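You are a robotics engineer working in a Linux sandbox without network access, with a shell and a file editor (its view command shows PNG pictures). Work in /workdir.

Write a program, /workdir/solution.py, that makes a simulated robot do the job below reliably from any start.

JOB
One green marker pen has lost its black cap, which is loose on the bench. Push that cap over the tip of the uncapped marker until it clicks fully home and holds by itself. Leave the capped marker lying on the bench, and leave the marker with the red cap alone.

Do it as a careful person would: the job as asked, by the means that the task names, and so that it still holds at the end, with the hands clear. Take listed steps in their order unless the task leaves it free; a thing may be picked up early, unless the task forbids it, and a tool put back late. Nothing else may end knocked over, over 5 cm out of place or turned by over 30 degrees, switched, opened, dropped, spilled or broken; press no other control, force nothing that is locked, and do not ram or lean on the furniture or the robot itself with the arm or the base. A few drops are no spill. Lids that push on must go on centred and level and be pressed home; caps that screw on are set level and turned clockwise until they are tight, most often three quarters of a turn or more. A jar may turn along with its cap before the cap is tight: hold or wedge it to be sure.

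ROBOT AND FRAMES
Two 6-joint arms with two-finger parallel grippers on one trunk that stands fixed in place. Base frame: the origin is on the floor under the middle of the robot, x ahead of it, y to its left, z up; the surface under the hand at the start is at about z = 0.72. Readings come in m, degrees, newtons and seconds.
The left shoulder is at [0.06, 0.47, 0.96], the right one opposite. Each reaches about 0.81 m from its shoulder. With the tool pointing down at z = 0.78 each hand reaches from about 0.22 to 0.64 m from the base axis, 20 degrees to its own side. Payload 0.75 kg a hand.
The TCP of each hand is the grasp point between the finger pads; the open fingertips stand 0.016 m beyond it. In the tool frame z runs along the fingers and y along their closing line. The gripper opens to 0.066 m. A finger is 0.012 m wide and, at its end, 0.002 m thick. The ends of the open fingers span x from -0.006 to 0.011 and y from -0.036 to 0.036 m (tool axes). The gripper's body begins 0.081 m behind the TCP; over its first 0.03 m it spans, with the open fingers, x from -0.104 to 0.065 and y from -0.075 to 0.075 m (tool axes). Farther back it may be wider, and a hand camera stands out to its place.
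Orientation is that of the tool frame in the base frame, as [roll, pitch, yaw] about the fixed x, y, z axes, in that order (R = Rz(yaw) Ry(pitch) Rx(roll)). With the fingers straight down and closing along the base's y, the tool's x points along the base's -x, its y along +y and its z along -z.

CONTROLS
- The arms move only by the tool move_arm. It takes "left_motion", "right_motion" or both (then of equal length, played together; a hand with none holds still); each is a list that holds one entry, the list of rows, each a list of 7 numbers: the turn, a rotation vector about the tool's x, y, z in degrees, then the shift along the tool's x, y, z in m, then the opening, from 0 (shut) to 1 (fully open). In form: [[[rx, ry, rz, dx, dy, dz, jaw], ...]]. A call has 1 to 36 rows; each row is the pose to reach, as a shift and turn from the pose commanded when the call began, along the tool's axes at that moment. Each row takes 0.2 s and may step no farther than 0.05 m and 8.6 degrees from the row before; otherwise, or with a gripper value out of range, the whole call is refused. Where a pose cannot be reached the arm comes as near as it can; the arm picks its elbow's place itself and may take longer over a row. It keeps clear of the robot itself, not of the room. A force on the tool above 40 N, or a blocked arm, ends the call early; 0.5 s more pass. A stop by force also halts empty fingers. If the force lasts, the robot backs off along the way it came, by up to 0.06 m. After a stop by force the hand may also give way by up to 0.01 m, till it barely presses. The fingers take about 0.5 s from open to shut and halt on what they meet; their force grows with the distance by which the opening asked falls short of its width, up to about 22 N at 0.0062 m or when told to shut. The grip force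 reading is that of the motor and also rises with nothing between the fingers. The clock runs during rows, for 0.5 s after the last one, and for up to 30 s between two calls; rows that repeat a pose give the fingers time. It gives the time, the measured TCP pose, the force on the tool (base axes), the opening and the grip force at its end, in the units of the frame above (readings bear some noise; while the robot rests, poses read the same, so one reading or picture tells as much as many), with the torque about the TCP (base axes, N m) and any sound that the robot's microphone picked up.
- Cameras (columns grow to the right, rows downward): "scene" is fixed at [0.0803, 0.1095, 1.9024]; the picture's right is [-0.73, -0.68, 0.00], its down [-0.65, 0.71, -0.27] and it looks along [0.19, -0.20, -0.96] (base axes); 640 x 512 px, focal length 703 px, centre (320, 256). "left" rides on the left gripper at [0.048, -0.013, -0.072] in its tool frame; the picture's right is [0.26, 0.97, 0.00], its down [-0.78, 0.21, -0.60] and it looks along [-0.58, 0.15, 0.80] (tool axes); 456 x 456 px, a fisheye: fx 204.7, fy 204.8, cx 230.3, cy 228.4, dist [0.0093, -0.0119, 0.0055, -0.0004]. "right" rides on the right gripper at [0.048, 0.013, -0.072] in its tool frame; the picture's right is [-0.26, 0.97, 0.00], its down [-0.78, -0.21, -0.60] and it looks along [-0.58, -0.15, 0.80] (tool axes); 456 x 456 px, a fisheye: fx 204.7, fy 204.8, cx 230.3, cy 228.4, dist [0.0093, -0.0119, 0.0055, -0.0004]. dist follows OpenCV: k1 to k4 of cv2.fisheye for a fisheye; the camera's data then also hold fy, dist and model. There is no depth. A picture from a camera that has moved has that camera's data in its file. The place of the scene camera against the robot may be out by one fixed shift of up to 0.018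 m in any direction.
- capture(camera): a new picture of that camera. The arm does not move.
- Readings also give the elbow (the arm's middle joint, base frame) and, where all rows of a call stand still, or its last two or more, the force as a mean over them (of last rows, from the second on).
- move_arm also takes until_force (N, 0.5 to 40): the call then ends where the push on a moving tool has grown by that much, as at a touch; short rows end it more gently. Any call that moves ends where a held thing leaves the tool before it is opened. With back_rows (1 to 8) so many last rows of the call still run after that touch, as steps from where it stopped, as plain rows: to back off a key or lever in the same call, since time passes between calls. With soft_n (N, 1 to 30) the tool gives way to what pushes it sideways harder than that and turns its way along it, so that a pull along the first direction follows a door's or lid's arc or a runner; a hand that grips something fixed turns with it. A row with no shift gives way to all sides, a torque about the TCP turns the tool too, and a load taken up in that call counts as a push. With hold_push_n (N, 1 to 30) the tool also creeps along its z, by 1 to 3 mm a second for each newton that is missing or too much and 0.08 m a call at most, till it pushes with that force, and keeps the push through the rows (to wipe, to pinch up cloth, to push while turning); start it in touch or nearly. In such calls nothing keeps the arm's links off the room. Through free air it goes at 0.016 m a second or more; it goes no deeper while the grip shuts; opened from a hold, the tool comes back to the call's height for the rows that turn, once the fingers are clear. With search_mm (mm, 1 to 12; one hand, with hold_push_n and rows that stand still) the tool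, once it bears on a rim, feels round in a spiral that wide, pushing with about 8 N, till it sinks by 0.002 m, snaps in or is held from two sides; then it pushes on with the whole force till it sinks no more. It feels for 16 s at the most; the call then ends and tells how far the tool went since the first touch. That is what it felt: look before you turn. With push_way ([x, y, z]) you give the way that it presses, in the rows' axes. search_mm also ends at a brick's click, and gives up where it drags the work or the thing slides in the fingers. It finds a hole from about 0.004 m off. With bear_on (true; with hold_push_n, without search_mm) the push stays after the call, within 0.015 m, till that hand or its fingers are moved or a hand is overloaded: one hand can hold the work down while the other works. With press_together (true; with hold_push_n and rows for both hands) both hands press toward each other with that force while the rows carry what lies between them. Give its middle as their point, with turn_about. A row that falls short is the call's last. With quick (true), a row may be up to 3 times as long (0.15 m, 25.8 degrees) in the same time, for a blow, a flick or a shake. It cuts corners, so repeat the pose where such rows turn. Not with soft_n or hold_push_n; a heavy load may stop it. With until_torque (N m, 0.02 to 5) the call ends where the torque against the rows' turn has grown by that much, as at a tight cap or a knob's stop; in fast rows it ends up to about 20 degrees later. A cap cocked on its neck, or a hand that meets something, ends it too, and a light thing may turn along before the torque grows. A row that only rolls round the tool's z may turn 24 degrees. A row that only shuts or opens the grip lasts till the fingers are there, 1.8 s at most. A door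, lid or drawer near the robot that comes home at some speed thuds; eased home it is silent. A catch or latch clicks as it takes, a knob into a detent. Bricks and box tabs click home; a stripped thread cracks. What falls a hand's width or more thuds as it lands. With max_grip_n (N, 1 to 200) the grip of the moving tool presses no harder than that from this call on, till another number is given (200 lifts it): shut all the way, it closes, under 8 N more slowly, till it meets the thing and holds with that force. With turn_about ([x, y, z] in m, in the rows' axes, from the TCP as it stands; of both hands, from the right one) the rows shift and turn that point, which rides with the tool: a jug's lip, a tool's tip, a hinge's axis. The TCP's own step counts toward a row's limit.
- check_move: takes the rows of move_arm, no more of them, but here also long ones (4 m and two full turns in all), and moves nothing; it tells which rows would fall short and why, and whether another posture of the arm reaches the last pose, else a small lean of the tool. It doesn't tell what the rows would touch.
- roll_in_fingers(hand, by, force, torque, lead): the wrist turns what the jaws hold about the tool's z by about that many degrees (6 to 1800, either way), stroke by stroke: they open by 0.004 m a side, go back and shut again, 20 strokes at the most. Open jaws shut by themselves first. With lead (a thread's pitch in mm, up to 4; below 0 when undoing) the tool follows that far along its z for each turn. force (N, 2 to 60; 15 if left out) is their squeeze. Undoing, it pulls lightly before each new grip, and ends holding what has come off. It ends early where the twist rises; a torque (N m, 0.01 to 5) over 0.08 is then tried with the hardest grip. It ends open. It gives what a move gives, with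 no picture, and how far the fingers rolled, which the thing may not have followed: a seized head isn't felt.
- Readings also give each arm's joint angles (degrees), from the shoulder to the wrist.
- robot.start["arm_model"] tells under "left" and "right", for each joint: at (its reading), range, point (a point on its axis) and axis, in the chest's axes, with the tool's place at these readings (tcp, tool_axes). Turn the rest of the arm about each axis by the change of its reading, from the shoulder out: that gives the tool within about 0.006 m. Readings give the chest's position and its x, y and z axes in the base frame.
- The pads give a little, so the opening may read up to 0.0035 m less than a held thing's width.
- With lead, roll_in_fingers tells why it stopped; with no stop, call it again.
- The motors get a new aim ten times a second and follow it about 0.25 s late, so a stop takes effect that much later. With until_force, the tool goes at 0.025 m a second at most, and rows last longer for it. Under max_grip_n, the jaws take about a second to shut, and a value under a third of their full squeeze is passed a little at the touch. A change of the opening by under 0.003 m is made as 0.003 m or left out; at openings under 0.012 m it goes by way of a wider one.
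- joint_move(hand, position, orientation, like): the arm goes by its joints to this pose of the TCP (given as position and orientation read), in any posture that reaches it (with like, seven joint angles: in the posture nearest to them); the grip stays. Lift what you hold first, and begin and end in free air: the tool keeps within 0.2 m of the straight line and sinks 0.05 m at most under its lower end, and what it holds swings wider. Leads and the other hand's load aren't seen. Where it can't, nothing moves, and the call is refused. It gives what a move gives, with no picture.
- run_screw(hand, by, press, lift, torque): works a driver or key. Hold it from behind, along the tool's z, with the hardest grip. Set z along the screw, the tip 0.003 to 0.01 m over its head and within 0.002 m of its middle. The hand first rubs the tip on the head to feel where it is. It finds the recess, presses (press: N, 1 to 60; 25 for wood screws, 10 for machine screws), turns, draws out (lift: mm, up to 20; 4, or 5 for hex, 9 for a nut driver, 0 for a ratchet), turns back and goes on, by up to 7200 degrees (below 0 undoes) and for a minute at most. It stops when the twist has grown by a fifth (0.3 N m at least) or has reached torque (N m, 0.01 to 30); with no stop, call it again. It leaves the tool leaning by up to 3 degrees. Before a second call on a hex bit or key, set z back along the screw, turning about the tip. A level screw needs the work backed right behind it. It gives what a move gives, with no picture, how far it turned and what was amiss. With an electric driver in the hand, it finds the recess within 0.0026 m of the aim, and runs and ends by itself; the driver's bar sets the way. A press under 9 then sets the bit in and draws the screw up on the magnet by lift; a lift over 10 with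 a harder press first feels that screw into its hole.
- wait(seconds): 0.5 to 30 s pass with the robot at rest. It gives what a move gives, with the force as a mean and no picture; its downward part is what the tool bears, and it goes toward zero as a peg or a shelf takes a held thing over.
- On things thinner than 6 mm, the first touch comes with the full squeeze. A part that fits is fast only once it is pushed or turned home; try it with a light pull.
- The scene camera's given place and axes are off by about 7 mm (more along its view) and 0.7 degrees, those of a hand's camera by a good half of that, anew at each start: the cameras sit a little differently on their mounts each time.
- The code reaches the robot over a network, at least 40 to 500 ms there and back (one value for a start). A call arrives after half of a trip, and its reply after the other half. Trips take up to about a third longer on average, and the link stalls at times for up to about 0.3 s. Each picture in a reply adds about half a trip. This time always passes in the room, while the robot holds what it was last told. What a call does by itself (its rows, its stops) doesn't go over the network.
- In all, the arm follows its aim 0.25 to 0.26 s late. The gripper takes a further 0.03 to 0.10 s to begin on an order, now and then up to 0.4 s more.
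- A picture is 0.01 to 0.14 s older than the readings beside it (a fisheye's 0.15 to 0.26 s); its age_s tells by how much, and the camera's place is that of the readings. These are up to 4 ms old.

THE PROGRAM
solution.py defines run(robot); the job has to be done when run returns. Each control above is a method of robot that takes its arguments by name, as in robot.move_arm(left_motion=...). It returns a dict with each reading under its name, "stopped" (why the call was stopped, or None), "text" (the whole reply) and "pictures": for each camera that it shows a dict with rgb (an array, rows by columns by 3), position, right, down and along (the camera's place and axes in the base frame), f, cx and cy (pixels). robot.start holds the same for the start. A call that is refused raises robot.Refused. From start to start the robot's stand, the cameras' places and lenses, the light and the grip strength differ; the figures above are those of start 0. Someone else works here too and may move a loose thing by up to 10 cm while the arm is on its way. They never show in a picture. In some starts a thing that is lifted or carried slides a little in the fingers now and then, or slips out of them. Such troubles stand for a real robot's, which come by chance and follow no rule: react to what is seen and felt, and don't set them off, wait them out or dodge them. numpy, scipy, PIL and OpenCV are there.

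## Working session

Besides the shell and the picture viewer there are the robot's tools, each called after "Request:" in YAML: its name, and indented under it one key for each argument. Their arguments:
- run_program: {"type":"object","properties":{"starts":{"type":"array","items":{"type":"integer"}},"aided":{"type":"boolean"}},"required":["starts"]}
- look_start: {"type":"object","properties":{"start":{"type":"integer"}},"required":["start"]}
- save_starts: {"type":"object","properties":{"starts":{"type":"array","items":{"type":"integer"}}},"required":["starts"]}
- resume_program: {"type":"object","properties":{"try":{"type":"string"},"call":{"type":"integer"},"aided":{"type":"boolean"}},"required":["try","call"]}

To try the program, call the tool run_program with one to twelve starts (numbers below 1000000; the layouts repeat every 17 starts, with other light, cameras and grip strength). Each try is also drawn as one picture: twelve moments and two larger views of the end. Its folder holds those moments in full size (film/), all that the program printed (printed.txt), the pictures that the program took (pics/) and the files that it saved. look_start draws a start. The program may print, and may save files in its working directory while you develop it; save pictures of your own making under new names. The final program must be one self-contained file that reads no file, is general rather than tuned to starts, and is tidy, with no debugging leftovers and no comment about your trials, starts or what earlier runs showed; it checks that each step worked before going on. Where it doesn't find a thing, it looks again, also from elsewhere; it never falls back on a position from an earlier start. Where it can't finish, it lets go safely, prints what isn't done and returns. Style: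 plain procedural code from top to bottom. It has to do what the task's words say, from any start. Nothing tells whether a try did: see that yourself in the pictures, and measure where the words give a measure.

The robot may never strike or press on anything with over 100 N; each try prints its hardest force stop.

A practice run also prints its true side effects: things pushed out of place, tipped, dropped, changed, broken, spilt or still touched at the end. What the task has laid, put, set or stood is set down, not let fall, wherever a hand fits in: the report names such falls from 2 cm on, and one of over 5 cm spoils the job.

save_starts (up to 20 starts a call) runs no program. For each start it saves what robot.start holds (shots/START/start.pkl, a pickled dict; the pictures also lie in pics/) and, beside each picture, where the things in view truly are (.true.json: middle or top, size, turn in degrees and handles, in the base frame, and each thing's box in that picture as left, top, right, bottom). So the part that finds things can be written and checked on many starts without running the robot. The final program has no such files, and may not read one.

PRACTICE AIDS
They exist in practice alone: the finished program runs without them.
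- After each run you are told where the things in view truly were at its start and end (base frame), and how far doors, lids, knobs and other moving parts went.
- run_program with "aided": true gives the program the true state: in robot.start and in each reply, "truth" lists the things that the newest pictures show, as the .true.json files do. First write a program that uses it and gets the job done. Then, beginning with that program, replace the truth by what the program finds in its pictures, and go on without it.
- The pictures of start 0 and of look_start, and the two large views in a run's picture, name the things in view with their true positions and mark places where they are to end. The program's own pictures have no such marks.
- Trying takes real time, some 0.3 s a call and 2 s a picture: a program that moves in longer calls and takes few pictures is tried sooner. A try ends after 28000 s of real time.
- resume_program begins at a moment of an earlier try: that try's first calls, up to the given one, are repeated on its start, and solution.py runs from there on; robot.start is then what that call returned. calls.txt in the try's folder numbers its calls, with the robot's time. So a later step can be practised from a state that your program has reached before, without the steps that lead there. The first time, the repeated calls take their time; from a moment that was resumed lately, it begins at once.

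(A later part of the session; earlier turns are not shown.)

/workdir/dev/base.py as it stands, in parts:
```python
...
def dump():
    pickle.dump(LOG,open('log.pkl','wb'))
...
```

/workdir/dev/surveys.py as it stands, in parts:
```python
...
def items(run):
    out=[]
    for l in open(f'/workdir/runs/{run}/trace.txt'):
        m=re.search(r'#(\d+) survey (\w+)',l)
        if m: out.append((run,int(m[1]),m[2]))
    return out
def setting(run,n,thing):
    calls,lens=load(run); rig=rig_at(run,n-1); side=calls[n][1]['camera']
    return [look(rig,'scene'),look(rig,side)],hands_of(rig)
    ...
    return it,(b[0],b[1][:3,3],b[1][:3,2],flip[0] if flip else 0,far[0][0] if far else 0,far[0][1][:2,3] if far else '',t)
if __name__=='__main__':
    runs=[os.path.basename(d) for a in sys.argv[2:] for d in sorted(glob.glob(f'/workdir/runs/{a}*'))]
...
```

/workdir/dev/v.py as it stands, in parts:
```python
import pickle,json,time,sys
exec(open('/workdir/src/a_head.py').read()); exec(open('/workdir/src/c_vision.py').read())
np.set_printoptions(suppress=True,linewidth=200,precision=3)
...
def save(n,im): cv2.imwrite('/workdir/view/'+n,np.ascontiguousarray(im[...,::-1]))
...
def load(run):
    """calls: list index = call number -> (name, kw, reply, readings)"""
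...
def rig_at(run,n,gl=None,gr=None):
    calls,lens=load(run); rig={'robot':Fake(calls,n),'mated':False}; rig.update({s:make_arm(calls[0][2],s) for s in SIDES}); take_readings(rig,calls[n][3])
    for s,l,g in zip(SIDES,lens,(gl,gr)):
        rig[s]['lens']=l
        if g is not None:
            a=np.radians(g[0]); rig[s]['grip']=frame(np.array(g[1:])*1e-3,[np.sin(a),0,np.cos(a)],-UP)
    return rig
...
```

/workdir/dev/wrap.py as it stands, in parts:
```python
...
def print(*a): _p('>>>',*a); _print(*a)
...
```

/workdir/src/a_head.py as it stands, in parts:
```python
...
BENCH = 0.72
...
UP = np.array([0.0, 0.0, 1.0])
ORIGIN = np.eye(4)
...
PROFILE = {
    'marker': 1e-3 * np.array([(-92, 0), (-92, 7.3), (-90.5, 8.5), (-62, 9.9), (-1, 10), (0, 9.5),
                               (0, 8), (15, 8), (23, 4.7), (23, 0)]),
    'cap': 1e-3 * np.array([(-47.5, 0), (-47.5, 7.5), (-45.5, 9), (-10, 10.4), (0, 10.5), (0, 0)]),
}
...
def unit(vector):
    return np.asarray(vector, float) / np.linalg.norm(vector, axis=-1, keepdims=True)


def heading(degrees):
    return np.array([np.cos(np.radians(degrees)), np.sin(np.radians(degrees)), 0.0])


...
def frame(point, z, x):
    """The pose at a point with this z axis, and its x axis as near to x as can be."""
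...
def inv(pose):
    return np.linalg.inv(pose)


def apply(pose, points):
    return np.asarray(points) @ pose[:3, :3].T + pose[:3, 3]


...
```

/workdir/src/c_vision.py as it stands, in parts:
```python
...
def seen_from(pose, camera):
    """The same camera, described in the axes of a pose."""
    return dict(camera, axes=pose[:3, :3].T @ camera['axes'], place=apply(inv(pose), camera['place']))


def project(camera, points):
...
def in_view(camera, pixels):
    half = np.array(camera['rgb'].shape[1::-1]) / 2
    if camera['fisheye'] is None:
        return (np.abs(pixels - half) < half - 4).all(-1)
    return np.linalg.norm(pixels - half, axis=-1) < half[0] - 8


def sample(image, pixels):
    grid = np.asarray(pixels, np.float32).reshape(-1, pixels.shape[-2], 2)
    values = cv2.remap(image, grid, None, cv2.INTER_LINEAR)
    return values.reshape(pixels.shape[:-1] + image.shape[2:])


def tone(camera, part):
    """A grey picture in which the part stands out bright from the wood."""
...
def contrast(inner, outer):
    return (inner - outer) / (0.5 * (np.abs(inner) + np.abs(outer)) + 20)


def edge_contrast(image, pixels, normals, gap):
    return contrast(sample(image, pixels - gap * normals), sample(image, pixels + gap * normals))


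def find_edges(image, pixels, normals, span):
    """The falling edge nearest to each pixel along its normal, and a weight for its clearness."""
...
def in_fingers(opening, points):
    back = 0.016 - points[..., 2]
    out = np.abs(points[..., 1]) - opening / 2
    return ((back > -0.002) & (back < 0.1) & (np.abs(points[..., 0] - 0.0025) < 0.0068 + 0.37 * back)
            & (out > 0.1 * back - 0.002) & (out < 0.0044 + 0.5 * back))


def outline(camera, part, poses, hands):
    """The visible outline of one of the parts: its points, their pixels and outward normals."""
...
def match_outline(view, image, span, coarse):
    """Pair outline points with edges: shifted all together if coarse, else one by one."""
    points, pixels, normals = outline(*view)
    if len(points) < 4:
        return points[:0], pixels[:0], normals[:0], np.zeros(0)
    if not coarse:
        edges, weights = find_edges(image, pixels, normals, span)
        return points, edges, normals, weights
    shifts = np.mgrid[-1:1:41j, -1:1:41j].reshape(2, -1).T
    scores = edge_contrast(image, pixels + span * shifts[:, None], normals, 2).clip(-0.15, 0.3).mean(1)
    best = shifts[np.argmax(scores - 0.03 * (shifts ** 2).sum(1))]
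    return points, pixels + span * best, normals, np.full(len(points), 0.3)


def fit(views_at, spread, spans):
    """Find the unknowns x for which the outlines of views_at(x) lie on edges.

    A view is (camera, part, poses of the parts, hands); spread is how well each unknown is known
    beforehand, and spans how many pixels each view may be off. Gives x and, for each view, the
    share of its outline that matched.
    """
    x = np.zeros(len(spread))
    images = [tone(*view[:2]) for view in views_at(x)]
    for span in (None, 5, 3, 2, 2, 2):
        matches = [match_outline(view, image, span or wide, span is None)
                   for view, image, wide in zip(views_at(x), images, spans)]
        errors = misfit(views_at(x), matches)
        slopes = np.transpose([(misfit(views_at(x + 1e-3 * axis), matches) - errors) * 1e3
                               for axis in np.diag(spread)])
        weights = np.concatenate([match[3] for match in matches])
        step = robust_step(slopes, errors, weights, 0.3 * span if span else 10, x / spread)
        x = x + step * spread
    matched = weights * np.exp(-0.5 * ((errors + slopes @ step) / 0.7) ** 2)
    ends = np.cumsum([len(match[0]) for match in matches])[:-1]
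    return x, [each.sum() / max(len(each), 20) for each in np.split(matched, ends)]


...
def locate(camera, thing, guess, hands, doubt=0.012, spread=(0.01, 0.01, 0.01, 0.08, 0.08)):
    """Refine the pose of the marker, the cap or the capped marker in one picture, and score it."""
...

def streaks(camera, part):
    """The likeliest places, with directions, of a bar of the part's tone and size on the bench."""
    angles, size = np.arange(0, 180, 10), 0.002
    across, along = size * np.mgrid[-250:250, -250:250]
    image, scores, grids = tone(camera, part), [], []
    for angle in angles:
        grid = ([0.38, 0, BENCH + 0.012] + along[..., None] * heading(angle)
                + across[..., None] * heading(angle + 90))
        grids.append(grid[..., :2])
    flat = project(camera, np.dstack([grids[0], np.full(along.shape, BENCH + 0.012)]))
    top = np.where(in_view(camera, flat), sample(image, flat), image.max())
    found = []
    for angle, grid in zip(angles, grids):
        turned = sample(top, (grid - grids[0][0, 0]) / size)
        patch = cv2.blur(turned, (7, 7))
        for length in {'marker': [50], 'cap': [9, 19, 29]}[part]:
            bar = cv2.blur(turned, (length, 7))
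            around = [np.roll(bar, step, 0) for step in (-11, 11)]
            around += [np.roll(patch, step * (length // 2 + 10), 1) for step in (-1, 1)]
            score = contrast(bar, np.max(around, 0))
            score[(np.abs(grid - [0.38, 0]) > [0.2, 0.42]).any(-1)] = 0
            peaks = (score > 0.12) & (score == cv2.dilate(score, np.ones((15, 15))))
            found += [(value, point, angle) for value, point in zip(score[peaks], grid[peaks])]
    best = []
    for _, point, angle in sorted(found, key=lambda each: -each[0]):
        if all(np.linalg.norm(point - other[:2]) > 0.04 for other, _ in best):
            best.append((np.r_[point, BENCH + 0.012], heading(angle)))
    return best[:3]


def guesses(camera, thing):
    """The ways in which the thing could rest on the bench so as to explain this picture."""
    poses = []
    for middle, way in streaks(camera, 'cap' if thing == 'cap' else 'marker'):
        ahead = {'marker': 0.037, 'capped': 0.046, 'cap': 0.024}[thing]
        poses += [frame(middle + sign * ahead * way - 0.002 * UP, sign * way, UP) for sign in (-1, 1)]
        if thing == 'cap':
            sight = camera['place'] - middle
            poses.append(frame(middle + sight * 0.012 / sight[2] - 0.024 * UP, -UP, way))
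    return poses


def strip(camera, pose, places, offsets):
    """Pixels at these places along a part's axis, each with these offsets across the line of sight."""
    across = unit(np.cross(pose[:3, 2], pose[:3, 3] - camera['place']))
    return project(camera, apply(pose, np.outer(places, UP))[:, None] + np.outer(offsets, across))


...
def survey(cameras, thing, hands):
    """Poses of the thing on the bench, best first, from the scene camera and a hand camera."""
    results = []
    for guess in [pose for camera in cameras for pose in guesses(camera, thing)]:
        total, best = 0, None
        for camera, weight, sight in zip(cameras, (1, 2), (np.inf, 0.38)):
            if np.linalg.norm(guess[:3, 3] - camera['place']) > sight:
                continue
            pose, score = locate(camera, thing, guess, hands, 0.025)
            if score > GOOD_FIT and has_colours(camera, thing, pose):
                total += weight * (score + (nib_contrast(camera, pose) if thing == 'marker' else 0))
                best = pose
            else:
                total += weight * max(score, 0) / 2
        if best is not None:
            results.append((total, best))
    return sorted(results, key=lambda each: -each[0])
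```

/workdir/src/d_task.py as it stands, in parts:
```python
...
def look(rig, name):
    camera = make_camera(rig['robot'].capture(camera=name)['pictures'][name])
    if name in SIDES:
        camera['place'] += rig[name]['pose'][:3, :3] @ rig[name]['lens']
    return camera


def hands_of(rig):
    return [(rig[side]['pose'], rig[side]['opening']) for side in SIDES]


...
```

View /workdir/view/c6.png

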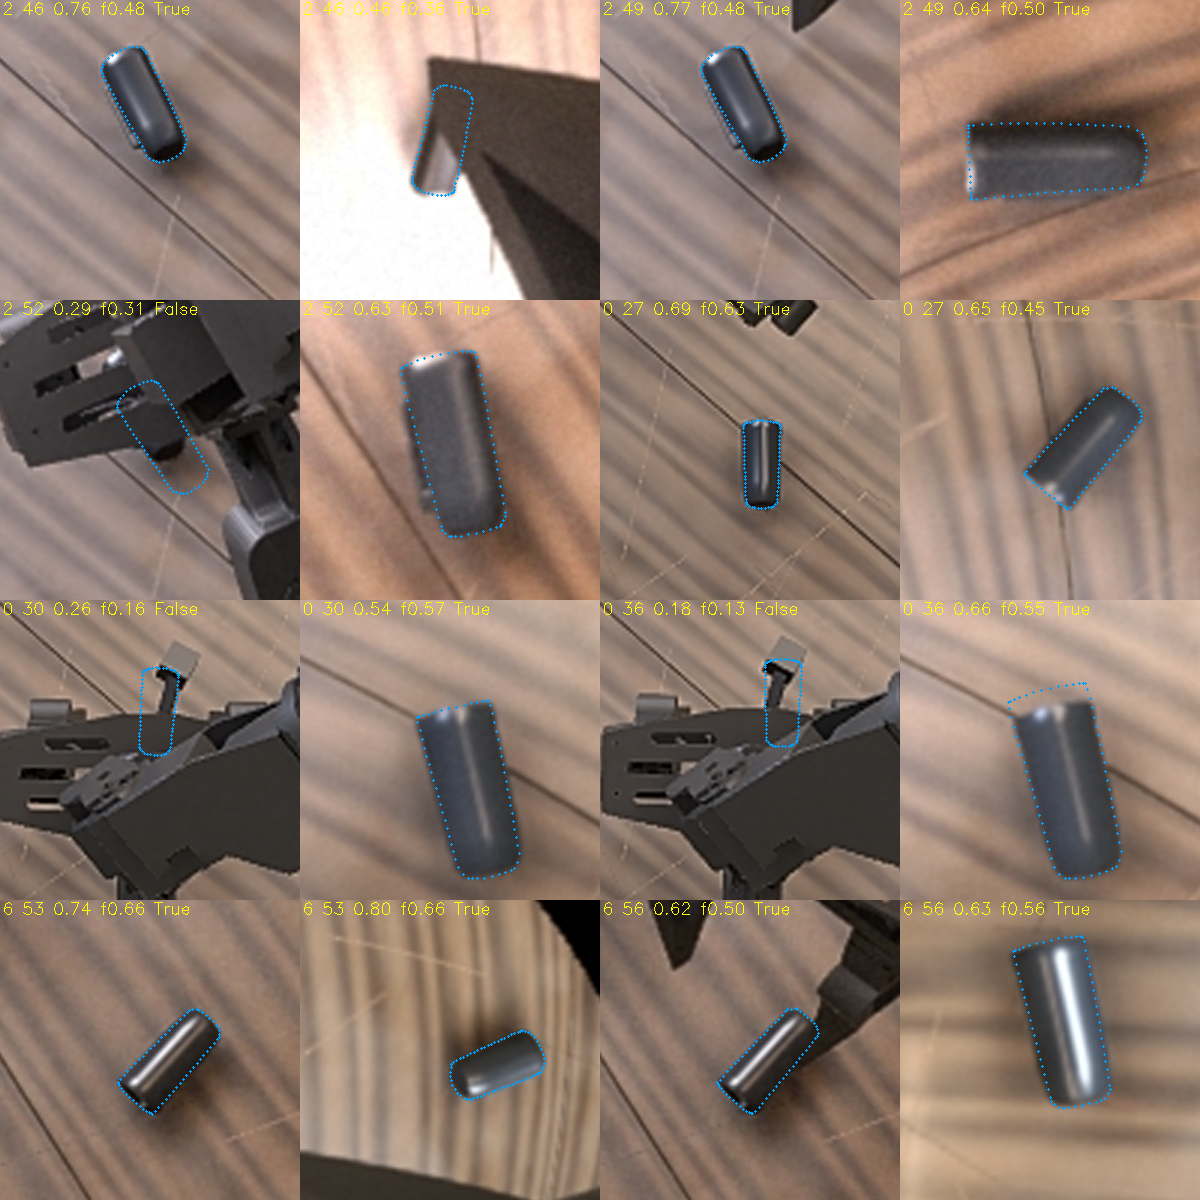

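```bash
cd /workdir && cat > /tmp/c7.py <<'E'
src=open('dev/surveys.py').read().split("if __name__")[0]; exec(src)
import inspect
code=open('src/c_vision.py').read(); a=code.index('def streaks'); b=code.index('def guesses')
exec(code[a:b].replace('return best[:3]','return best[:9]').replace("for _, point, angle in sorted","for sc, point, angle in sorted").replace("heading(angle)))\n    return","sc))\n    return"))
I=[]
for run,n in (('019_start2',52),('019_start6',56)):
    cams,H=setting(run,n,'cap'); c=cams[1]
    im=cv2.resize(c['rgb'],None,fx=1.6,fy=1.6)
    for i,(p,sc) in enumerate(streaks(c,'cap')):
        q=(project(c,p)*1.6).astype(int); cv2.circle(im,tuple(map(int,q)),4,(255,255,0),-1); cv2.putText(im,'%d:%.2f'%(i,sc),tuple(map(int,q+6)),0,0.6,(255,255,0),2)
    I.append(im)
save('c7.png',np.hstack(I))
E
python /tmp/c7.py
```

```text
(no output)
```

View /workdir/view/c7.png

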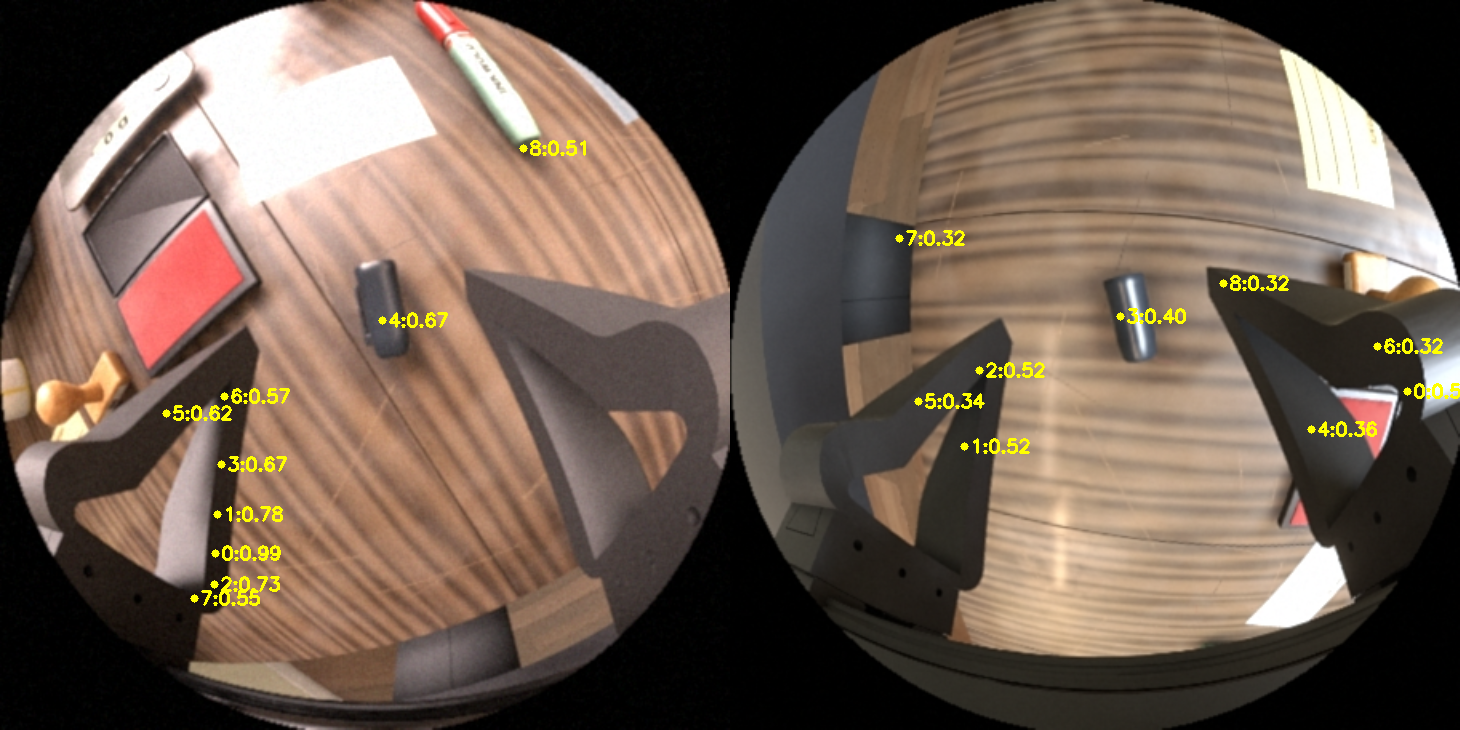

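```bash
cd /workdir && cat dev/firsts.py; python - <<'E'
p='src/c_vision.py'; s=open(p).read()
a=s.index('def streaks'); b=s.index('def strip')
s=s[:a]+'''def streaks(camera, part, lengths, hands):
    """The likeliest places, with directions, of a bar of the part's tone and width on the bench."""
    size, middle = 0.002, np.array([0.38, 0, BENCH + 0.012])
    across, along = size * np.mgrid[-250:250, -250:250][..., None]
    flat = project(camera, middle + along * heading(0) + across * heading(90))
    image = tone(camera, part)
    top = np.where(in_view(camera, flat), sample(image, flat), image.max())
    found = []
    for angle in range(0, 180, 10):
        grid = along * heading(angle) + across * heading(angle + 90)
        turned = sample(top, grid[..., :2] / size + 250)
        patch = cv2.blur(turned, (7, 7))
        for length in lengths:
            cells = round(length / size)
            bar = cv2.blur(turned, (cells, 7))
            around = [np.roll(bar, step, 0) for step in (-11, 11)]
            around += [np.roll(patch, step * (cells // 2 + 10), 1) for step in (-1, 1)]
            score = contrast(bar, np.max(around, 0)) * (np.abs(grid) < [0.2, 0.42, 1]).all(-1)
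            peaks = (score > 0.12) & (score == cv2.dilate(score, np.ones((15, 15))))
            found += [(value, middle + point, angle) for value, point in zip(score[peaks], grid[peaks])]
    best = []
    for _, point, angle in sorted(found, key=lambda each: -each[0]):
        if len(best) < 3 and all(np.linalg.norm(point - other) > 0.04 for other, _ in best):
            sight = np.linspace(point, camera['place'], 400)
            if not any(in_fingers(opening, apply(inv(tool), sight)).any() for tool, opening in hands):
                best.append((point, heading(angle)))
    return best


def guesses(camera, thing, hands):
    """The ways in which the thing could rest on the bench so as to explain this picture."""
    part, length, ahead = {'marker': ('marker', 0.1, 0.037), 'capped': ('marker', 0.1, 0.046),
                           'cap': ('cap', 0.046, 0.024)}[thing]
    poses = [frame(middle + sign * ahead * way - 0.002 * UP, sign * way, UP)
             for middle, way in streaks(camera, part, [length], hands) for sign in (-1, 1)]
    if thing == 'cap':
        for middle, way in streaks(camera, part, [0.018, 0.038, 0.058], hands):
            sight = camera['place'] - middle
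            poses.append(frame(middle + sight * 0.012 / sight[2] - 0.024 * UP, -UP, way))
    return poses


'''+s[b:]
s=s.replace("for pose in guesses(camera, thing)]","for pose in guesses(camera, thing, hands)]")
open(p,'w').write(s)
E
python dev/surveys.py cap 019_start0 019_start2 019_start6 > /tmp/a.txt; cp src/c_vision.py /tmp/c_noscale.py; python - <<'E'
p='/workdir/src/c_vision.py'; s=open(p).read()
old=s[s.index("    shifts = np.mgrid[-1:1:41j"):s.index("def fit(")]
new='''    moves = np.mgrid[-1:1:41j, -1:1:41j, -1:1:5j].reshape(3, -1).T
    moved = pixels + span * moves[:, None, :2] + 0.1 * moves[:, None, 2:] * (pixels - pixels.mean(0))
    scores = edge_contrast(image, moved, normals, 2).clip(-0.15, 0.3).mean(1)
    best = np.argmax(scores - moves ** 2 @ [0.03, 0.03, 0.01])
    return points, moved[best], normals, np.full(len(points), 0.3)


'''
open(p,'w').write(s.replace(old,new))
E
python dev/surveys.py cap 019_start0 019_start2 019_start6 > /tmp/b.txt; paste -d'\n' <(head -22 /tmp/a.txt; tail -5 /tmp/a.txt) <(head -22 /tmp/b.txt; tail -5 /tmp/b.txt) | cut -c10-
```

```text
exec(open('dev/v.py').read())
import glob,os
_fp=fit_pair; FP=[]
def fit_pair(*a):
    o=_fp(*a); FP.append((o,LAST['after'])); return o
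ims=[]
for d in sorted(sum([glob.glob('runs/'+a+'*') for a in sys.argv[1:]],[])):
    run=os.path.basename(d); f=d+'/trace.txt' if os.path.exists(d+'/trace.txt') else d+'/printed.txt'
    lines=[l for l in open(f) if 'check_grip' in l]; k=0
    for a,b in zip(lines,lines[1:]):
        if 'marker' in a and 'check_grip cap ' in b:
            g=[[float(v) for v in re.findall(r'-?\d+\.?\d*',l.split('ang')[1])[:4]] for l in (a,b)]; n=int(re.search(r'#(\d+)',b)[1])+1
            k+=1
            if k>2: break
            rig=rig_at(run,n,*g); FP.clear(); t=time.time()
            try: bias,off=measure_pair(rig,ORIGIN)
            except Trouble as e: print(run,n,e,[np.round(o[3],2) for o,_ in FP]); continue
            o,v=[x for x in FP if x[0][0] is rig['left']['grip']][0]
            print(run,n,'%.1fs'%(time.time()-t),np.round(o[3],2),'first',np.round(FP[0][0][3][2:],2),'off',(off[:3,3]*1e3).round(1),np.degrees(off[:2,2]).round(1),'roll',np.degrees(np.arctan2(off[1,0],off[0,0])).round())
            a,b=draw(v,2,(140,0,310,250)); ims.append(np.hstack([a,b]))
ims+=[0*ims[0]]*(-len(ims)%3)
save('m.png',cv2.resize(np.vstack([np.hstack(ims[i:i+3]) for i in range(0,len(ims),3)]),None,fx=0.8,fy=0.8,interpolation=cv2.INTER_AREA))
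0 6 cap 2.39 [ 0.344 -0.172  0.742] [ 0.1  0.1 -1. ] flip 0.00 far 0.25 [0.324 0.271] 3.2s
0 6 cap 2.39 [ 0.344 -0.172  0.742] [ 0.1  0.1 -1. ] flip 0.00 far 0.25 [0.324 0.271] 6.0s
0 9 cap 2.48 [ 0.353 -0.176  0.729] [ 0.  0. -1.] flip 0.00 far 0.47 [ 0.51 -0.11] 4.1s
0 9 cap 2.48 [ 0.353 -0.176  0.729] [ 0.  0. -1.] flip 0.00 far 0.47 [ 0.511 -0.111] 5.3s
0 27 cap 2.03 [ 0.325 -0.185  0.736] [ 0.6 -0.8  0. ] flip 0.82 far 0.28 [0.324 0.273] 3.1s
0 27 cap 2.03 [ 0.325 -0.185  0.736] [ 0.6 -0.8  0. ] flip 0.92 far 0.28 [0.324 0.273] 5.5s
0 30 cap 1.34 [ 0.3   -0.171  0.72 ] [ 0.1 -0.2 -1. ] flip 0.93 far 0.41 [0.324 0.273] 3.9s
0 30 cap 1.26 [ 0.286 -0.154  0.726] [-0.6  0.8 -0.1] flip 0.99 far 0.44 [0.324 0.273] 5.4s
0 33 cap 1.54 [ 0.325 -0.188  0.733] [ 0.6 -0.8 -0. ] flip 0.36 far 0.83 [ 0.506 -0.113] 3.6s
0 33 cap 1.54 [ 0.325 -0.188  0.733] [ 0.6 -0.8 -0. ] flip 0.00 far 0.81 [ 0.506 -0.113] 5.0s
0 36 cap 1.34 [ 0.318 -0.192  0.742] [ 0.7 -0.8 -0. ] flip 0.95 far 0.92 [ 0.48 -0.1 ] 3.9s
0 36 cap 1.39 [ 0.318 -0.192  0.742] [ 0.7 -0.8 -0. ] flip 0.89 far 0.87 [ 0.48 -0.1 ] 5.2s
2 6 cap 2.45 [ 0.343 -0.14   0.732] [ 0.  0. -1.] flip 0.00 far 0.26 [ 0.503 -0.021] 2.8s
2 6 cap 2.45 [ 0.343 -0.14   0.732] [ 0.  0. -1.] flip 0.00 far 0.26 [ 0.503 -0.021] 5.0s
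2 9 cap 2.33 [ 0.349 -0.13   0.724] [ 0.  0. -1.] flip 0.00 far 0.54 [ 0.499 -0.073] 4.1s
2 9 cap 2.33 [ 0.349 -0.13   0.724] [ 0.  0. -1.] flip 0.00 far 0.46 [ 0.503 -0.021] 4.7s
2 46 cap 1.20 [ 0.472 -0.185  0.737] [ 0.9 -0.4 -0. ] flip 0.76 far 0.55 [ 0.502 -0.021] 2.9s
2 46 cap 1.20 [ 0.472 -0.185  0.737] [ 0.9 -0.4 -0. ] flip 0.76 far 0.53 [ 0.503 -0.021] 4.6s
2 49 cap 2.05 [ 0.458 -0.171  0.73 ] [ 0.9 -0.3  0. ] flip 0.61 far 0.86 [0.488 0.01 ] 4.2s
2 49 cap 2.05 [ 0.458 -0.171  0.73 ] [ 0.9 -0.3  0. ] flip 0.63 far 0.86 [0.488 0.01 ] 5.5s
2 52 cap 1.38 [ 0.423 -0.163  0.731] [-0.1  0.1 -1. ] flip 0.99 far 0.76 [0.502 0.058] 4.0s
2 52 cap 1.37 [ 0.459 -0.175  0.73 ] [ 0.9 -0.3  0. ] flip 0.93 far 0.77 [0.503 0.058] 5.5s
2 56 cap 1.16 [ 0.472 -0.185  0.737] [ 0.9 -0.4 -0. ] flip 0.76 far 0.52 [0.502 0.058] 3.7s
2 56 cap 1.16 [ 0.472 -0.185  0.737] [ 0.9 -0.4 -0. ] flip 0.79 far 0.54 [0.502 0.058] 4.4s
2 59 cap 2.16 [ 0.458 -0.171  0.73 ] [ 0.9 -0.3  0. ] flip 0.46 far 0.79 [0.488 0.01 ] 4.2s
2 59 cap 2.16 [ 0.458 -0.171  0.73 ] [ 0.9 -0.3  0. ] flip 0.58 far 0.77 [0.488 0.01 ] 5.5s
2 62 cap 1.33 [ 0.459 -0.175  0.729] [ 0.9 -0.3  0. ] flip 0.99 far 0.74 [ 0.503 -0.02 ] 4.3s
2 62 cap 1.33 [ 0.459 -0.175  0.729] [ 0.9 -0.3  0. ] flip 0.49 far 0.75 [0.503 0.059] 5.3s
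2 65 cap 1.21 [ 0.472 -0.185  0.737] [ 0.9 -0.4 -0. ] flip 0.75 far 0.52 [ 0.503 -0.021] 3.9s
2 65 cap 1.23 [ 0.472 -0.185  0.737] [ 0.9 -0.4 -0. ] flip 0.74 far 0.52 [ 0.507 -0.069] 4.5s
2 68 cap 2.11 [ 0.458 -0.171  0.73 ] [ 0.9 -0.3 -0. ] flip 0.73 far 0.52 [0.51  0.012] 4.2s
2 68 cap 2.11 [ 0.458 -0.171  0.73 ] [ 0.9 -0.3 -0. ] flip 0.73 far 0.52 [0.51  0.012] 5.6s
2 71 cap 1.30 [ 0.459 -0.175  0.729] [ 0.9 -0.3  0. ] flip 0.97 far 0.78 [ 0.503 -0.021] 4.6s
2 71 cap 1.57 [ 0.491 -0.072  0.712] [-0. -1. -0.] flip 0.83 far 0.57 [0.502 0.058] 5.5s
2 74 cap 1.19 [ 0.472 -0.185  0.737] [ 0.9 -0.4 -0. ] flip 0.77 far 0.53 [ 0.503 -0.021] 3.9s
2 74 cap 1.19 [ 0.472 -0.185  0.737] [ 0.9 -0.4 -0. ] flip 0.77 far 0.52 [ 0.502 -0.021] 4.5s
2 77 cap 1.16 [ 0.472 -0.185  0.737] [ 0.9 -0.4 -0. ] flip 0.78 far 0.54 [0.503 0.058] 3.9s
2 77 cap 1.13 [ 0.472 -0.185  0.737] [ 0.9 -0.4 -0. ] flip 0.80 far 0.56 [0.503 0.058] 4.5s
2 80 cap 1.88 [ 0.458 -0.172  0.731] [ 0.9 -0.4  0. ] flip 0.53 far 0.60 [0.51  0.012] 4.4s
2 80 cap 1.88 [ 0.458 -0.172  0.731] [ 0.9 -0.4  0. ] flip 0.52 far 0.60 [0.51  0.012] 5.3s
2 83 cap 1.34 [ 0.459 -0.175  0.728] [ 0.9 -0.3  0. ] flip 0.46 far 0.68 [ 0.503 -0.02 ] 4.1s
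2 83 cap 1.34 [ 0.459 -0.175  0.728] [ 0.9 -0.3  0. ] flip 0.48 far 0.73 [0.503 0.058] 5.3s
2 86 cap 2.34 [ 0.455 -0.172  0.73 ] [ 0.9 -0.4 -0. ] flip 0.79 far 0.76 [0.491 0.013] 4.4s
2 86 cap 2.36 [ 0.455 -0.172  0.73 ] [ 0.9 -0.4 -0. ] flip 0.79 far 0.75 [0.491 0.013] 5.0s
6 6 cap 2.36 [ 0.347 -0.167  0.74 ] [ 0.1  0.1 -1. ] flip 0.00 far 0.33 [ 0.479 -0.062] 4.1s
6 6 cap 2.36 [ 0.347 -0.167  0.74 ] [ 0.1  0.1 -1. ] flip 0.00 far 0.33 [ 0.479 -0.062] 6.2s
6 9 cap 2.36 [ 0.358 -0.179  0.727] [ 0.  0. -1.] flip 0.00 far 0.68 [ 0.511 -0.072] 4.6s
6 9 cap 2.36 [ 0.358 -0.179  0.727] [ 0.  0. -1.] flip 0.00 far 0.68 [ 0.511 -0.072] 5.6s
6 53 cap 1.82 [0.36  0.002 0.756] [-0.2  1.  -0. ] flip 0.76 far 0.43 [ 0.477 -0.062] 4.2s
6 53 cap 2.32 [0.36  0.002 0.756] [-0.2  1.  -0. ] flip 0.62 far 0.31 [ 0.477 -0.062] 5.3s
6 56 cap 1.41 [0.364 0.004 0.738] [-0.2  1.   0. ] flip 0.98 far 0.00  4.4s
6 56 cap 1.47 [ 0.375 -0.041  0.734] [ 0.2 -1.  -0. ] flip 0.99 far 0.00  5.0s
6 59 cap 2.26 [0.36  0.004 0.755] [-0.3  1.   0. ] flip 0.88 far 0.30 [ 0.48  -0.109] 4.3s
6 59 cap 2.26 [0.36  0.004 0.755] [-0.3  1.   0. ] flip 0.87 far 0.31 [ 0.479 -0.062] 4.9s
```

```bash
cd /workdir && cat > dev/lying.py <<'E'
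exec(open('/workdir/dev/surveys.py').read().split("if __name__")[0])
T={'019_start0':([0.311,-0.179,0.731],-50,(27,30,33,36,38,40,42)),'019_start2':([0.436,-0.165,0.73],-21,(49,52,59,62,71,83,86)),'019_start6':([0.366,-0.028,0.731],103,(53,56,59,62,64,66,68))}
def cases():
    out=[]
    for run,(m,h,ns) in T.items():
        calls,_=load(run)
        for n in ns:
            while calls[n][0]!='capture' or calls[n][1]['camera']!='right': n+=1
            rig=rig_at(run,n); out.append((run,n,look(rig,'right'),hands_of(rig),np.array(m),h))
    return out
def judge(case):
    run,n,c,H,m,h=case
    p,s=locate(c,'cap',frame(m+0.024*heading(h),heading(h),UP),H,0.025)
    mid=apply(p,-0.024*UP); sight=c['place']-mid; mid=mid+sight*(0.732-mid[2])/sight[2]; w=unit(p[:3,2]*[1,1,0])
    r=[locate(c,'cap',g,H,0.025)[1] for g in (frame(mid+0.024*w,w,UP),frame(mid-0.024*w,-w,UP),frame(mid+sight*0.012/sight[2]-0.024*UP,-UP,w))]
    return r
E
cat > /tmp/c8.py <<'E'
exec(open('dev/lying.py').read())
C=cases(); _tone=tone; out=[]
for k in (0.7,1.5,2.5,4):
    def tone(camera,part):
        if part!='cap': return _tone(camera,part)
        red, green, blue = cv2.split(cv2.GaussianBlur(camera['rgb'].astype(np.float32), (0, 0), 0.7))
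        return -(red+k*(red-blue))
    out.append([judge(c) for c in C])
for i,c in enumerate(C): print(c[0][9:],c[1],'  |  '.join('%.2f %.2f %.2f'%tuple(o[i]) for o in out))
print(np.mean(out,1))
E
python /tmp/c8.py
```

```text
0 27 0.67 0.53 0.34  |  0.68 0.54 0.34  |  0.68 0.56 0.28  |  0.69 0.57 0.40
0 30 0.56 0.56 0.56  |  0.60 0.58 0.66  |  0.60 0.60 0.65  |  0.56 0.62 0.68
0 33 0.70 0.46 0.27  |  0.70 0.48 0.28  |  0.72 0.50 0.31  |  0.73 0.51 0.30
0 36 0.65 0.55 0.41  |  0.67 0.59 0.28  |  0.63 0.63 0.41  |  0.62 0.62 0.36
0 38 0.55 0.49 0.32  |  0.57 0.52 0.30  |  0.55 0.57 0.49  |  0.53 0.55 0.30
0 40 0.49 0.48 0.08  |  0.53 0.51 0.12  |  0.53 0.52 0.08  |  0.56 0.53 0.12
0 42 0.45 0.40 0.37  |  0.47 0.42 0.50  |  0.45 0.44 0.50  |  0.50 0.44 0.56
2 49 0.67 0.51 0.35  |  0.64 0.48 0.39  |  0.66 0.48 0.43  |  0.64 0.50 0.39
2 52 0.64 0.52 0.61  |  0.65 0.50 0.30  |  0.65 0.43 0.41  |  0.70 0.52 0.36
2 59 0.70 0.50 0.41  |  0.72 0.50 0.40  |  0.71 0.47 0.47  |  0.73 0.50 0.48
2 62 0.63 0.50 0.12  |  0.62 0.49 0.14  |  0.62 0.47 0.55  |  0.63 0.44 0.42
2 71 0.62 0.50 0.24  |  0.63 0.51 0.43  |  0.64 0.45 0.38  |  0.67 0.45 0.36
2 83 0.64 0.50 0.66  |  0.65 0.49 0.26  |  0.65 0.50 0.62  |  0.66 0.52 0.61
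2 86 0.83 0.69 0.30  |  0.87 0.70 0.29  |  0.88 0.70 0.27  |  0.85 0.67 0.24
6 53 0.78 0.63 0.35  |  0.78 0.64 0.31  |  0.74 0.65 0.29  |  0.74 0.64 0.31
6 56 0.64 0.60 0.11  |  0.66 0.61 0.62  |  0.66 0.62 0.45  |  0.66 0.60 0.61
6 59 0.74 0.71 0.33  |  0.81 0.70 0.33  |  0.79 0.69 0.31  |  0.80 0.68 0.26
6 62 0.62 0.54 0.23  |  0.57 0.55 0.14  |  0.59 0.56 0.37  |  0.62 0.57 0.63
6 64 0.52 0.52 0.28  |  0.62 0.54 0.38  |  0.62 0.56 0.31  |  0.52 0.57 0.14
6 66 0.57 0.55 0.19  |  0.59 0.54 0.21  |  0.59 0.53 0.20  |  0.58 0.56 0.48
6 68 0.59 0.51 0.26  |  0.58 0.51 0.24  |  0.58 0.51 0.27  |  0.57 0.51 0.32
[[0.63  0.536 0.323]
 [0.648 0.543 0.329]
 [0.645 0.544 0.384]
 [0.646 0.55  0.398]]
```

```bash
cd /workdir && cat > /tmp/c9.py <<'E'
exec(open('dev/lying.py').read())
C=[c for c in cases() if (c[0][9:],c[1]) in (('0',30),('0',40),('0',42),('6',64),('6',68),('2',52),('2',86),('0',33))]; I=[]
for run,n,c,H,m,h in C:
    p,s=locate(c,'cap',frame(m+0.024*heading(h),heading(h),UP),H,0.025)
    mid=apply(p,-0.024*UP); sight=c['place']-mid; mid=mid+sight*(0.732-mid[2])/sight[2]; w=unit(p[:3,2]*[1,1,0])
    p,s=locate(c,'cap',frame(mid+0.024*w,w,UP),H,0.025)
    pts,px,nr=outline(*LAST['after'][0]); e,wt=find_edges(tone(c,'cap'),px,nr,2)
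    S=4 if np.ptp(px,axis=0).max()>70 else 6
    im=cv2.resize((255*(c['rgb']/255.)**0.7).astype(np.uint8),None,fx=S,fy=S,interpolation=cv2.INTER_CUBIC)
    for a,b,k in zip(px,e,wt):
        cv2.circle(im,tuple(map(int,(a+.5)*S)),2,(0,160,255),-1)
        cv2.circle(im,tuple(map(int,(b+.5)*S)),1,(255,255,0) if k>0.7 else (255,0,0),-1)
    q=(px.mean(0)*S).astype(int); im=cv2.copyMakeBorder(im,260,260,200,200,0)[q[1]:q[1]+520,q[0]:q[0]+400].copy()
    cv2.putText(im,'%s %d %.2f z%.3f t%.2f'%(run[9:],n,s,p[2,3],p[2,2]),(2,16),0,0.6,(255,255,0),1); I.append(im)
I+=[0*I[0]]*(-len(I)%4)
save('c9.png',np.vstack([np.hstack(I[i:i+4]) for i in range(0,len(I),4)]))
E
python /tmp/c9.py
```

```text
(no output)
```

View /workdir/view/c9.png

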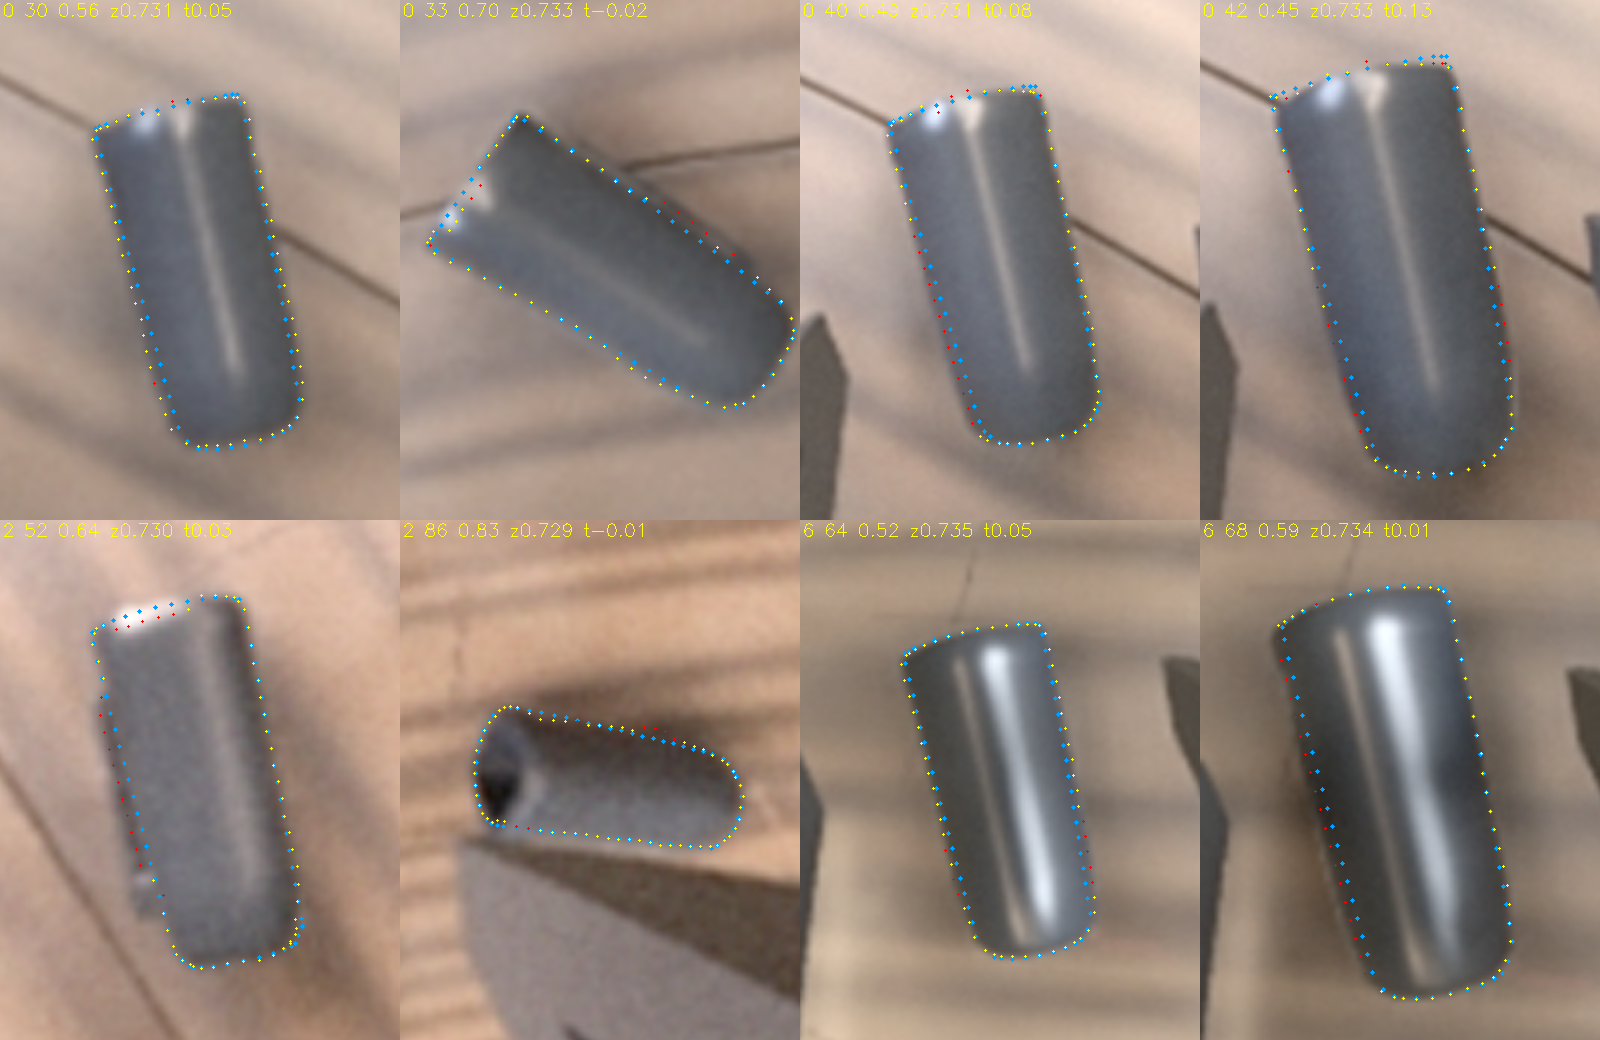

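```bash
cd /workdir && python - <<'E'
import json
t=json.load(open('/workdir/shots/0/pics/000_scene.true.json')); t=t['things'] if isinstance(t,dict) else t
for o in t:
    if 'marker' in o['name']: print({k:v for k,v in o.items() if k in('name','size','centre','middle')})
E
cat > dev/profile.py <<'E'
exec(open('dev/lying.py').read())
import pickle
def views():
    V=[]
    for run,n,c,H,m,h in cases():
        p,s=locate(c,'cap',frame(m+0.024*heading(h),heading(h),UP),H,0.025)
        mid=apply(p,-0.024*UP); sight=c['place']-mid; mid=mid+sight*(0.732-mid[2])/sight[2]; w=unit(p[:3,2]*[1,1,0])
        V.append(('lying',c,frame(mid+0.024*w,w,UP),H))
    for d in sorted(glob.glob('runs/01[56]*')):
        run=os.path.basename(d); L=open(d+'/trace.txt').read()
        m=re.findall(r'#(\d+) survey cap \[\([\d.]+, (\[.*?\])',L)[1]; rig=rig_at(run,int(m[0]))
        V.append(('standing',look(rig,'right'),frame(eval(m[1]),-UP,heading(0)),hands_of(rig)))
        m=re.findall(r'#(\d+) check_grip cap ang (\d+) at (\[.*?\])',L)[1]; rig=rig_at(run,int(m[0]),None,(float(m[1]),*eval(m[2])))
        V.append(('held',seen_from(rig['right']['pose'],look(rig,'right')),rig['right']['grip'],[(ORIGIN,rig['right']['opening'])]))
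        m=re.findall(r'#(\d+) check_grip capped ang (\d+) at (\[.*?\])',L)[0]; rig=rig_at(run,int(m[0]),(float(m[1]),*eval(m[2])))
        V.append(('capped',seen_from(rig['left']['pose'],look(rig,'left')),rig['left']['grip'],[(ORIGIN,rig['left']['opening'])]))
    return V
if not os.path.exists('/tmp/V.pkl'): pickle.dump(views(),open('/tmp/V.pkl','wb'))
V=pickle.load(open('/tmp/V.pkl','rb'))
def resid():
    R={}; S={}
    for kind,c,g,H in V:
        p,s=locate(c,'capped' if kind=='capped' else 'cap',g,H,0.008); S.setdefault(kind,[]).append(s)
        for v in LAST['after']:
            pts,px,nr=outline(*v); e,wt=find_edges(tone(c,v[1]),px,nr,2)
            k=np.linalg.norm(apply(v[2][v[1]],pts)-c['place'],axis=1)/c['focal'][0]*1e3
            R.setdefault((kind,v[1]),[]).append(np.c_[pts[:,2]*1e3,((e-px)*nr).sum(1)*k][wt>0.6])
    for kind in R:
        r=np.vstack(R[kind]); bins=[-47.6,-47.4,-45.6,-45.4,-40,-34,-28,-22,-16,-10,-5,-0.1,0.1] if kind[1]=='cap' else [-93,-91.9,-90.4,-80,-70,-60,-45,-30,-15,-1.1,0.1,15,24]
        print('%-8s %-6s %.3f'%(*kind,np.mean(S[kind[0]])),' '.join('%5.2f'%np.median(r[(r[:,0]>a)&(r[:,0]<=b),1]) if ((r[:,0]>a)&(r[:,0]<=b)).sum()>8 else '    .' for a,b in zip(bins,bins[1:])))
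E
cat > /tmp/c10.py <<'E'
exec(open('dev/profile.py').read())
print(' '*21,'  end  cham  cor  -43   -37   -31   -25   -19   -13    -7    -2  mouth')
resid()
for prof in ([(-47.5,0),(-47.5,7.3),(-45.5,9.2),(-36,10.0),(-10,10.6),(0,10.6),(0,0)],[(-47,0),(-47,7.3),(-45.5,9.0),(-38,10.0),(-20,10.6),(-1,10.7),(0,10),(0,0)]):
    PROFILE['cap']=1e-3*np.array(prof); print(prof); resid()
E
python /tmp/c10.py
```

```text
{'name': 'black-ink marker pen', 'centre': [0.359, 0.061, 0.73], 'size': [0.02, 0.02, 0.123]}
{'name': 'marker cap', 'centre': [0.35, -0.18, 0.744], 'size': [0.021, 0.021, 0.048]}
{'name': 'red-ink marker pen', 'centre': [0.535, -0.352, 0.73], 'size': [0.02, 0.02, 0.123]}
{'name': 'marker cap', 'centre': [0.587, -0.363, 0.731], 'size': [0.021, 0.021, 0.048]}
                        end  cham  cor  -43   -37   -31   -25   -19   -13    -7    -2  mouth
lying    cap    0.637 -0.07 -0.14 -0.17  0.12  0.55  0.45  0.23  0.13  0.04  0.05  0.28 -0.06
standing cap    0.880 -0.03  0.09 -0.01  0.08  0.24  0.23  0.06 -0.06 -0.19 -0.17 -0.08 -0.03
held     cap    0.838  0.02 -0.09 -0.14  0.31     .     .     .     . -0.01 -0.16  0.01  0.01
capped   marker 0.660 -0.19 -0.02  0.10  0.15  0.04  0.08     .  0.26  0.26  0.03     .     .
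capped   cap    0.660 -0.11  0.14 -0.13  0.01  0.33  0.14 -0.02 -0.24 -0.41 -0.42  0.19  0.10
[(-47.5, 0), (-47.5, 7.3), (-45.5, 9.2), (-36, 10.0), (-10, 10.6), (0, 10.6), (0, 0)]
lying    cap    0.716 -0.10 -0.04 -0.12  0.09  0.37  0.37  0.23  0.16  0.15  0.12  0.33 -0.10
standing cap    0.891     .     . -0.01  0.10  0.05  0.03 -0.03 -0.13 -0.16 -0.07  0.06  0.02
held     cap    0.816  0.06 -0.07 -0.29  0.22     .     .     .     . -0.17 -0.29 -0.08  0.03
capped   marker 0.655 -0.11 -0.03  0.04  0.12  0.03  0.07     .  0.26  0.30 -0.48     .     .
capped   cap    0.655 -0.09  0.14  0.02 -0.09  0.08 -0.05 -0.23 -0.33 -0.40 -0.54  0.02  0.21
[(-47, 0), (-47, 7.3), (-45.5, 9.0), (-38, 10.0), (-20, 10.6), (-1, 10.7), (0, 10), (0, 0)]
lying    cap    0.760     . -0.03 -0.20  0.08  0.25  0.28  0.07 -0.02  0.06  0.04  0.27 -0.06
standing cap    0.877     .     .  0.01  0.19  0.06 -0.01 -0.10 -0.24 -0.20 -0.09  0.00     .
held     cap    0.716     .  0.06 -0.47  0.05     .     .     .     . -0.31 -0.46 -0.16  0.11
capped   marker 0.642 -0.06 -0.02  0.02  0.10  0.01  0.02     .  0.24  0.29     .     .     .
capped   cap    0.642     . -0.06  0.02 -0.01  0.02 -0.02 -0.22 -0.44 -0.39 -0.46 -0.08     .
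```

```bash
cd /workdir && cat > /tmp/c10.py <<'E'
exec(open('dev/profile.py').read())
print(' '*21,'  end  cham  cor  -43   -37   -31   -25   -19   -13    -7    -2  mouth')
for prof in ([(-47.5,0),(-47.5,7.5),(-45.5,8.9),(-39,9.8),(-30,10.1),(-5,10.25),(0,10.5),(0,0)],[(-47.5,0),(-47.5,7.4),(-45.5,8.9),(-37,10.1),(0,10.4),(0,0)],[(-47.5,0),(-47.5,7.4),(-45.5,8.9),(-37,10.2),(-6,10.3),(-3,10.6),(0,10.5),(0,0)]):
    PROFILE['cap']=1e-3*np.array(prof); print(prof); resid()
    J=np.array([judge(c) for c in cases()]); print(J.mean(0),'flip margin',np.sort(J[:,0]-J[:,1])[:6],'stand',np.sort(J[:,0]-J[:,2])[:4])
E
python /tmp/c10.py
```

```text
                        end  cham  cor  -43   -37   -31   -25   -19   -13    -7    -2  mouth
[(-47.5, 0), (-47.5, 7.5), (-45.5, 8.9), (-39, 9.8), (-30, 10.1), (-5, 10.25), (0, 10.5), (0, 0)]
lying    cap    0.688 -0.12 -0.06 -0.03  0.18  0.36  0.34  0.19  0.14  0.27  0.26  0.34 -0.09
standing cap    0.887 -0.11  0.06  0.03  0.03 -0.07 -0.06 -0.13 -0.02  0.06  0.14  0.18 -0.00
held     cap    0.858  0.02 -0.07 -0.16  0.21     .     .     .     .  0.04  0.00  0.10 -0.01
capped   marker 0.685 -0.14 -0.03  0.06  0.13  0.05  0.07     .  0.27  0.29 -0.43     .     .
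capped   cap    0.685 -0.15  0.21  0.11 -0.00 -0.00 -0.10 -0.19 -0.20 -0.28 -0.31  0.18  0.33
[0.682 0.53  0.397] flip margin [0.076 0.103 0.113 0.115 0.115 0.125] stand [0.007 0.01  0.07  0.116]
[(-47.5, 0), (-47.5, 7.4), (-45.5, 8.9), (-37, 10.1), (0, 10.4), (0, 0)]
lying    cap    0.708 -0.13 -0.04 -0.04  0.15  0.20  0.29  0.19  0.15  0.15  0.22  0.37 -0.12
standing cap    0.883 -0.11  0.06  0.03  0.08 -0.13 -0.06 -0.13 -0.05 -0.01  0.10  0.19  0.04
held     cap    0.856  0.03 -0.05 -0.19  0.21     .     .     .     . -0.07 -0.11  0.07  0.01
capped   marker 0.672 -0.11 -0.04  0.04  0.13  0.04  0.06     .  0.26  0.29     .     .     .
capped   cap    0.672 -0.19  0.20  0.18  0.01 -0.10 -0.11 -0.21 -0.27 -0.26 -0.34  0.25  0.36
[0.704 0.547 0.407] flip margin [0.04  0.096 0.101 0.105 0.132 0.133] stand [-0.01  -0.     0.006  0.144]
[(-47.5, 0), (-47.5, 7.4), (-45.5, 8.9), (-37, 10.2), (-6, 10.3), (-3, 10.6), (0, 10.5), (0, 0)]
lying    cap    0.717 -0.13  0.01 -0.05  0.15  0.13  0.18  0.11  0.09  0.20  0.24  0.24 -0.08
standing cap    0.878 -0.12  0.08  0.01  0.08 -0.19 -0.11 -0.14 -0.02  0.03  0.21  0.06  0.04
held     cap    0.869  0.03 -0.04 -0.15  0.21     .     .     .     .  0.02 -0.05 -0.08  0.00
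capped   marker 0.672 -0.10 -0.03  0.05  0.12  0.04  0.06     .  0.28  0.30 -0.51     .     .
capped   cap    0.672 -0.16  0.21  0.21 -0.00 -0.14 -0.16 -0.23 -0.23 -0.29 -0.34  0.09  0.24
[0.716 0.526 0.4  ] flip margin [0.058 0.097 0.132 0.143 0.147 0.157] stand [0.058 0.062 0.065 0.183]
```

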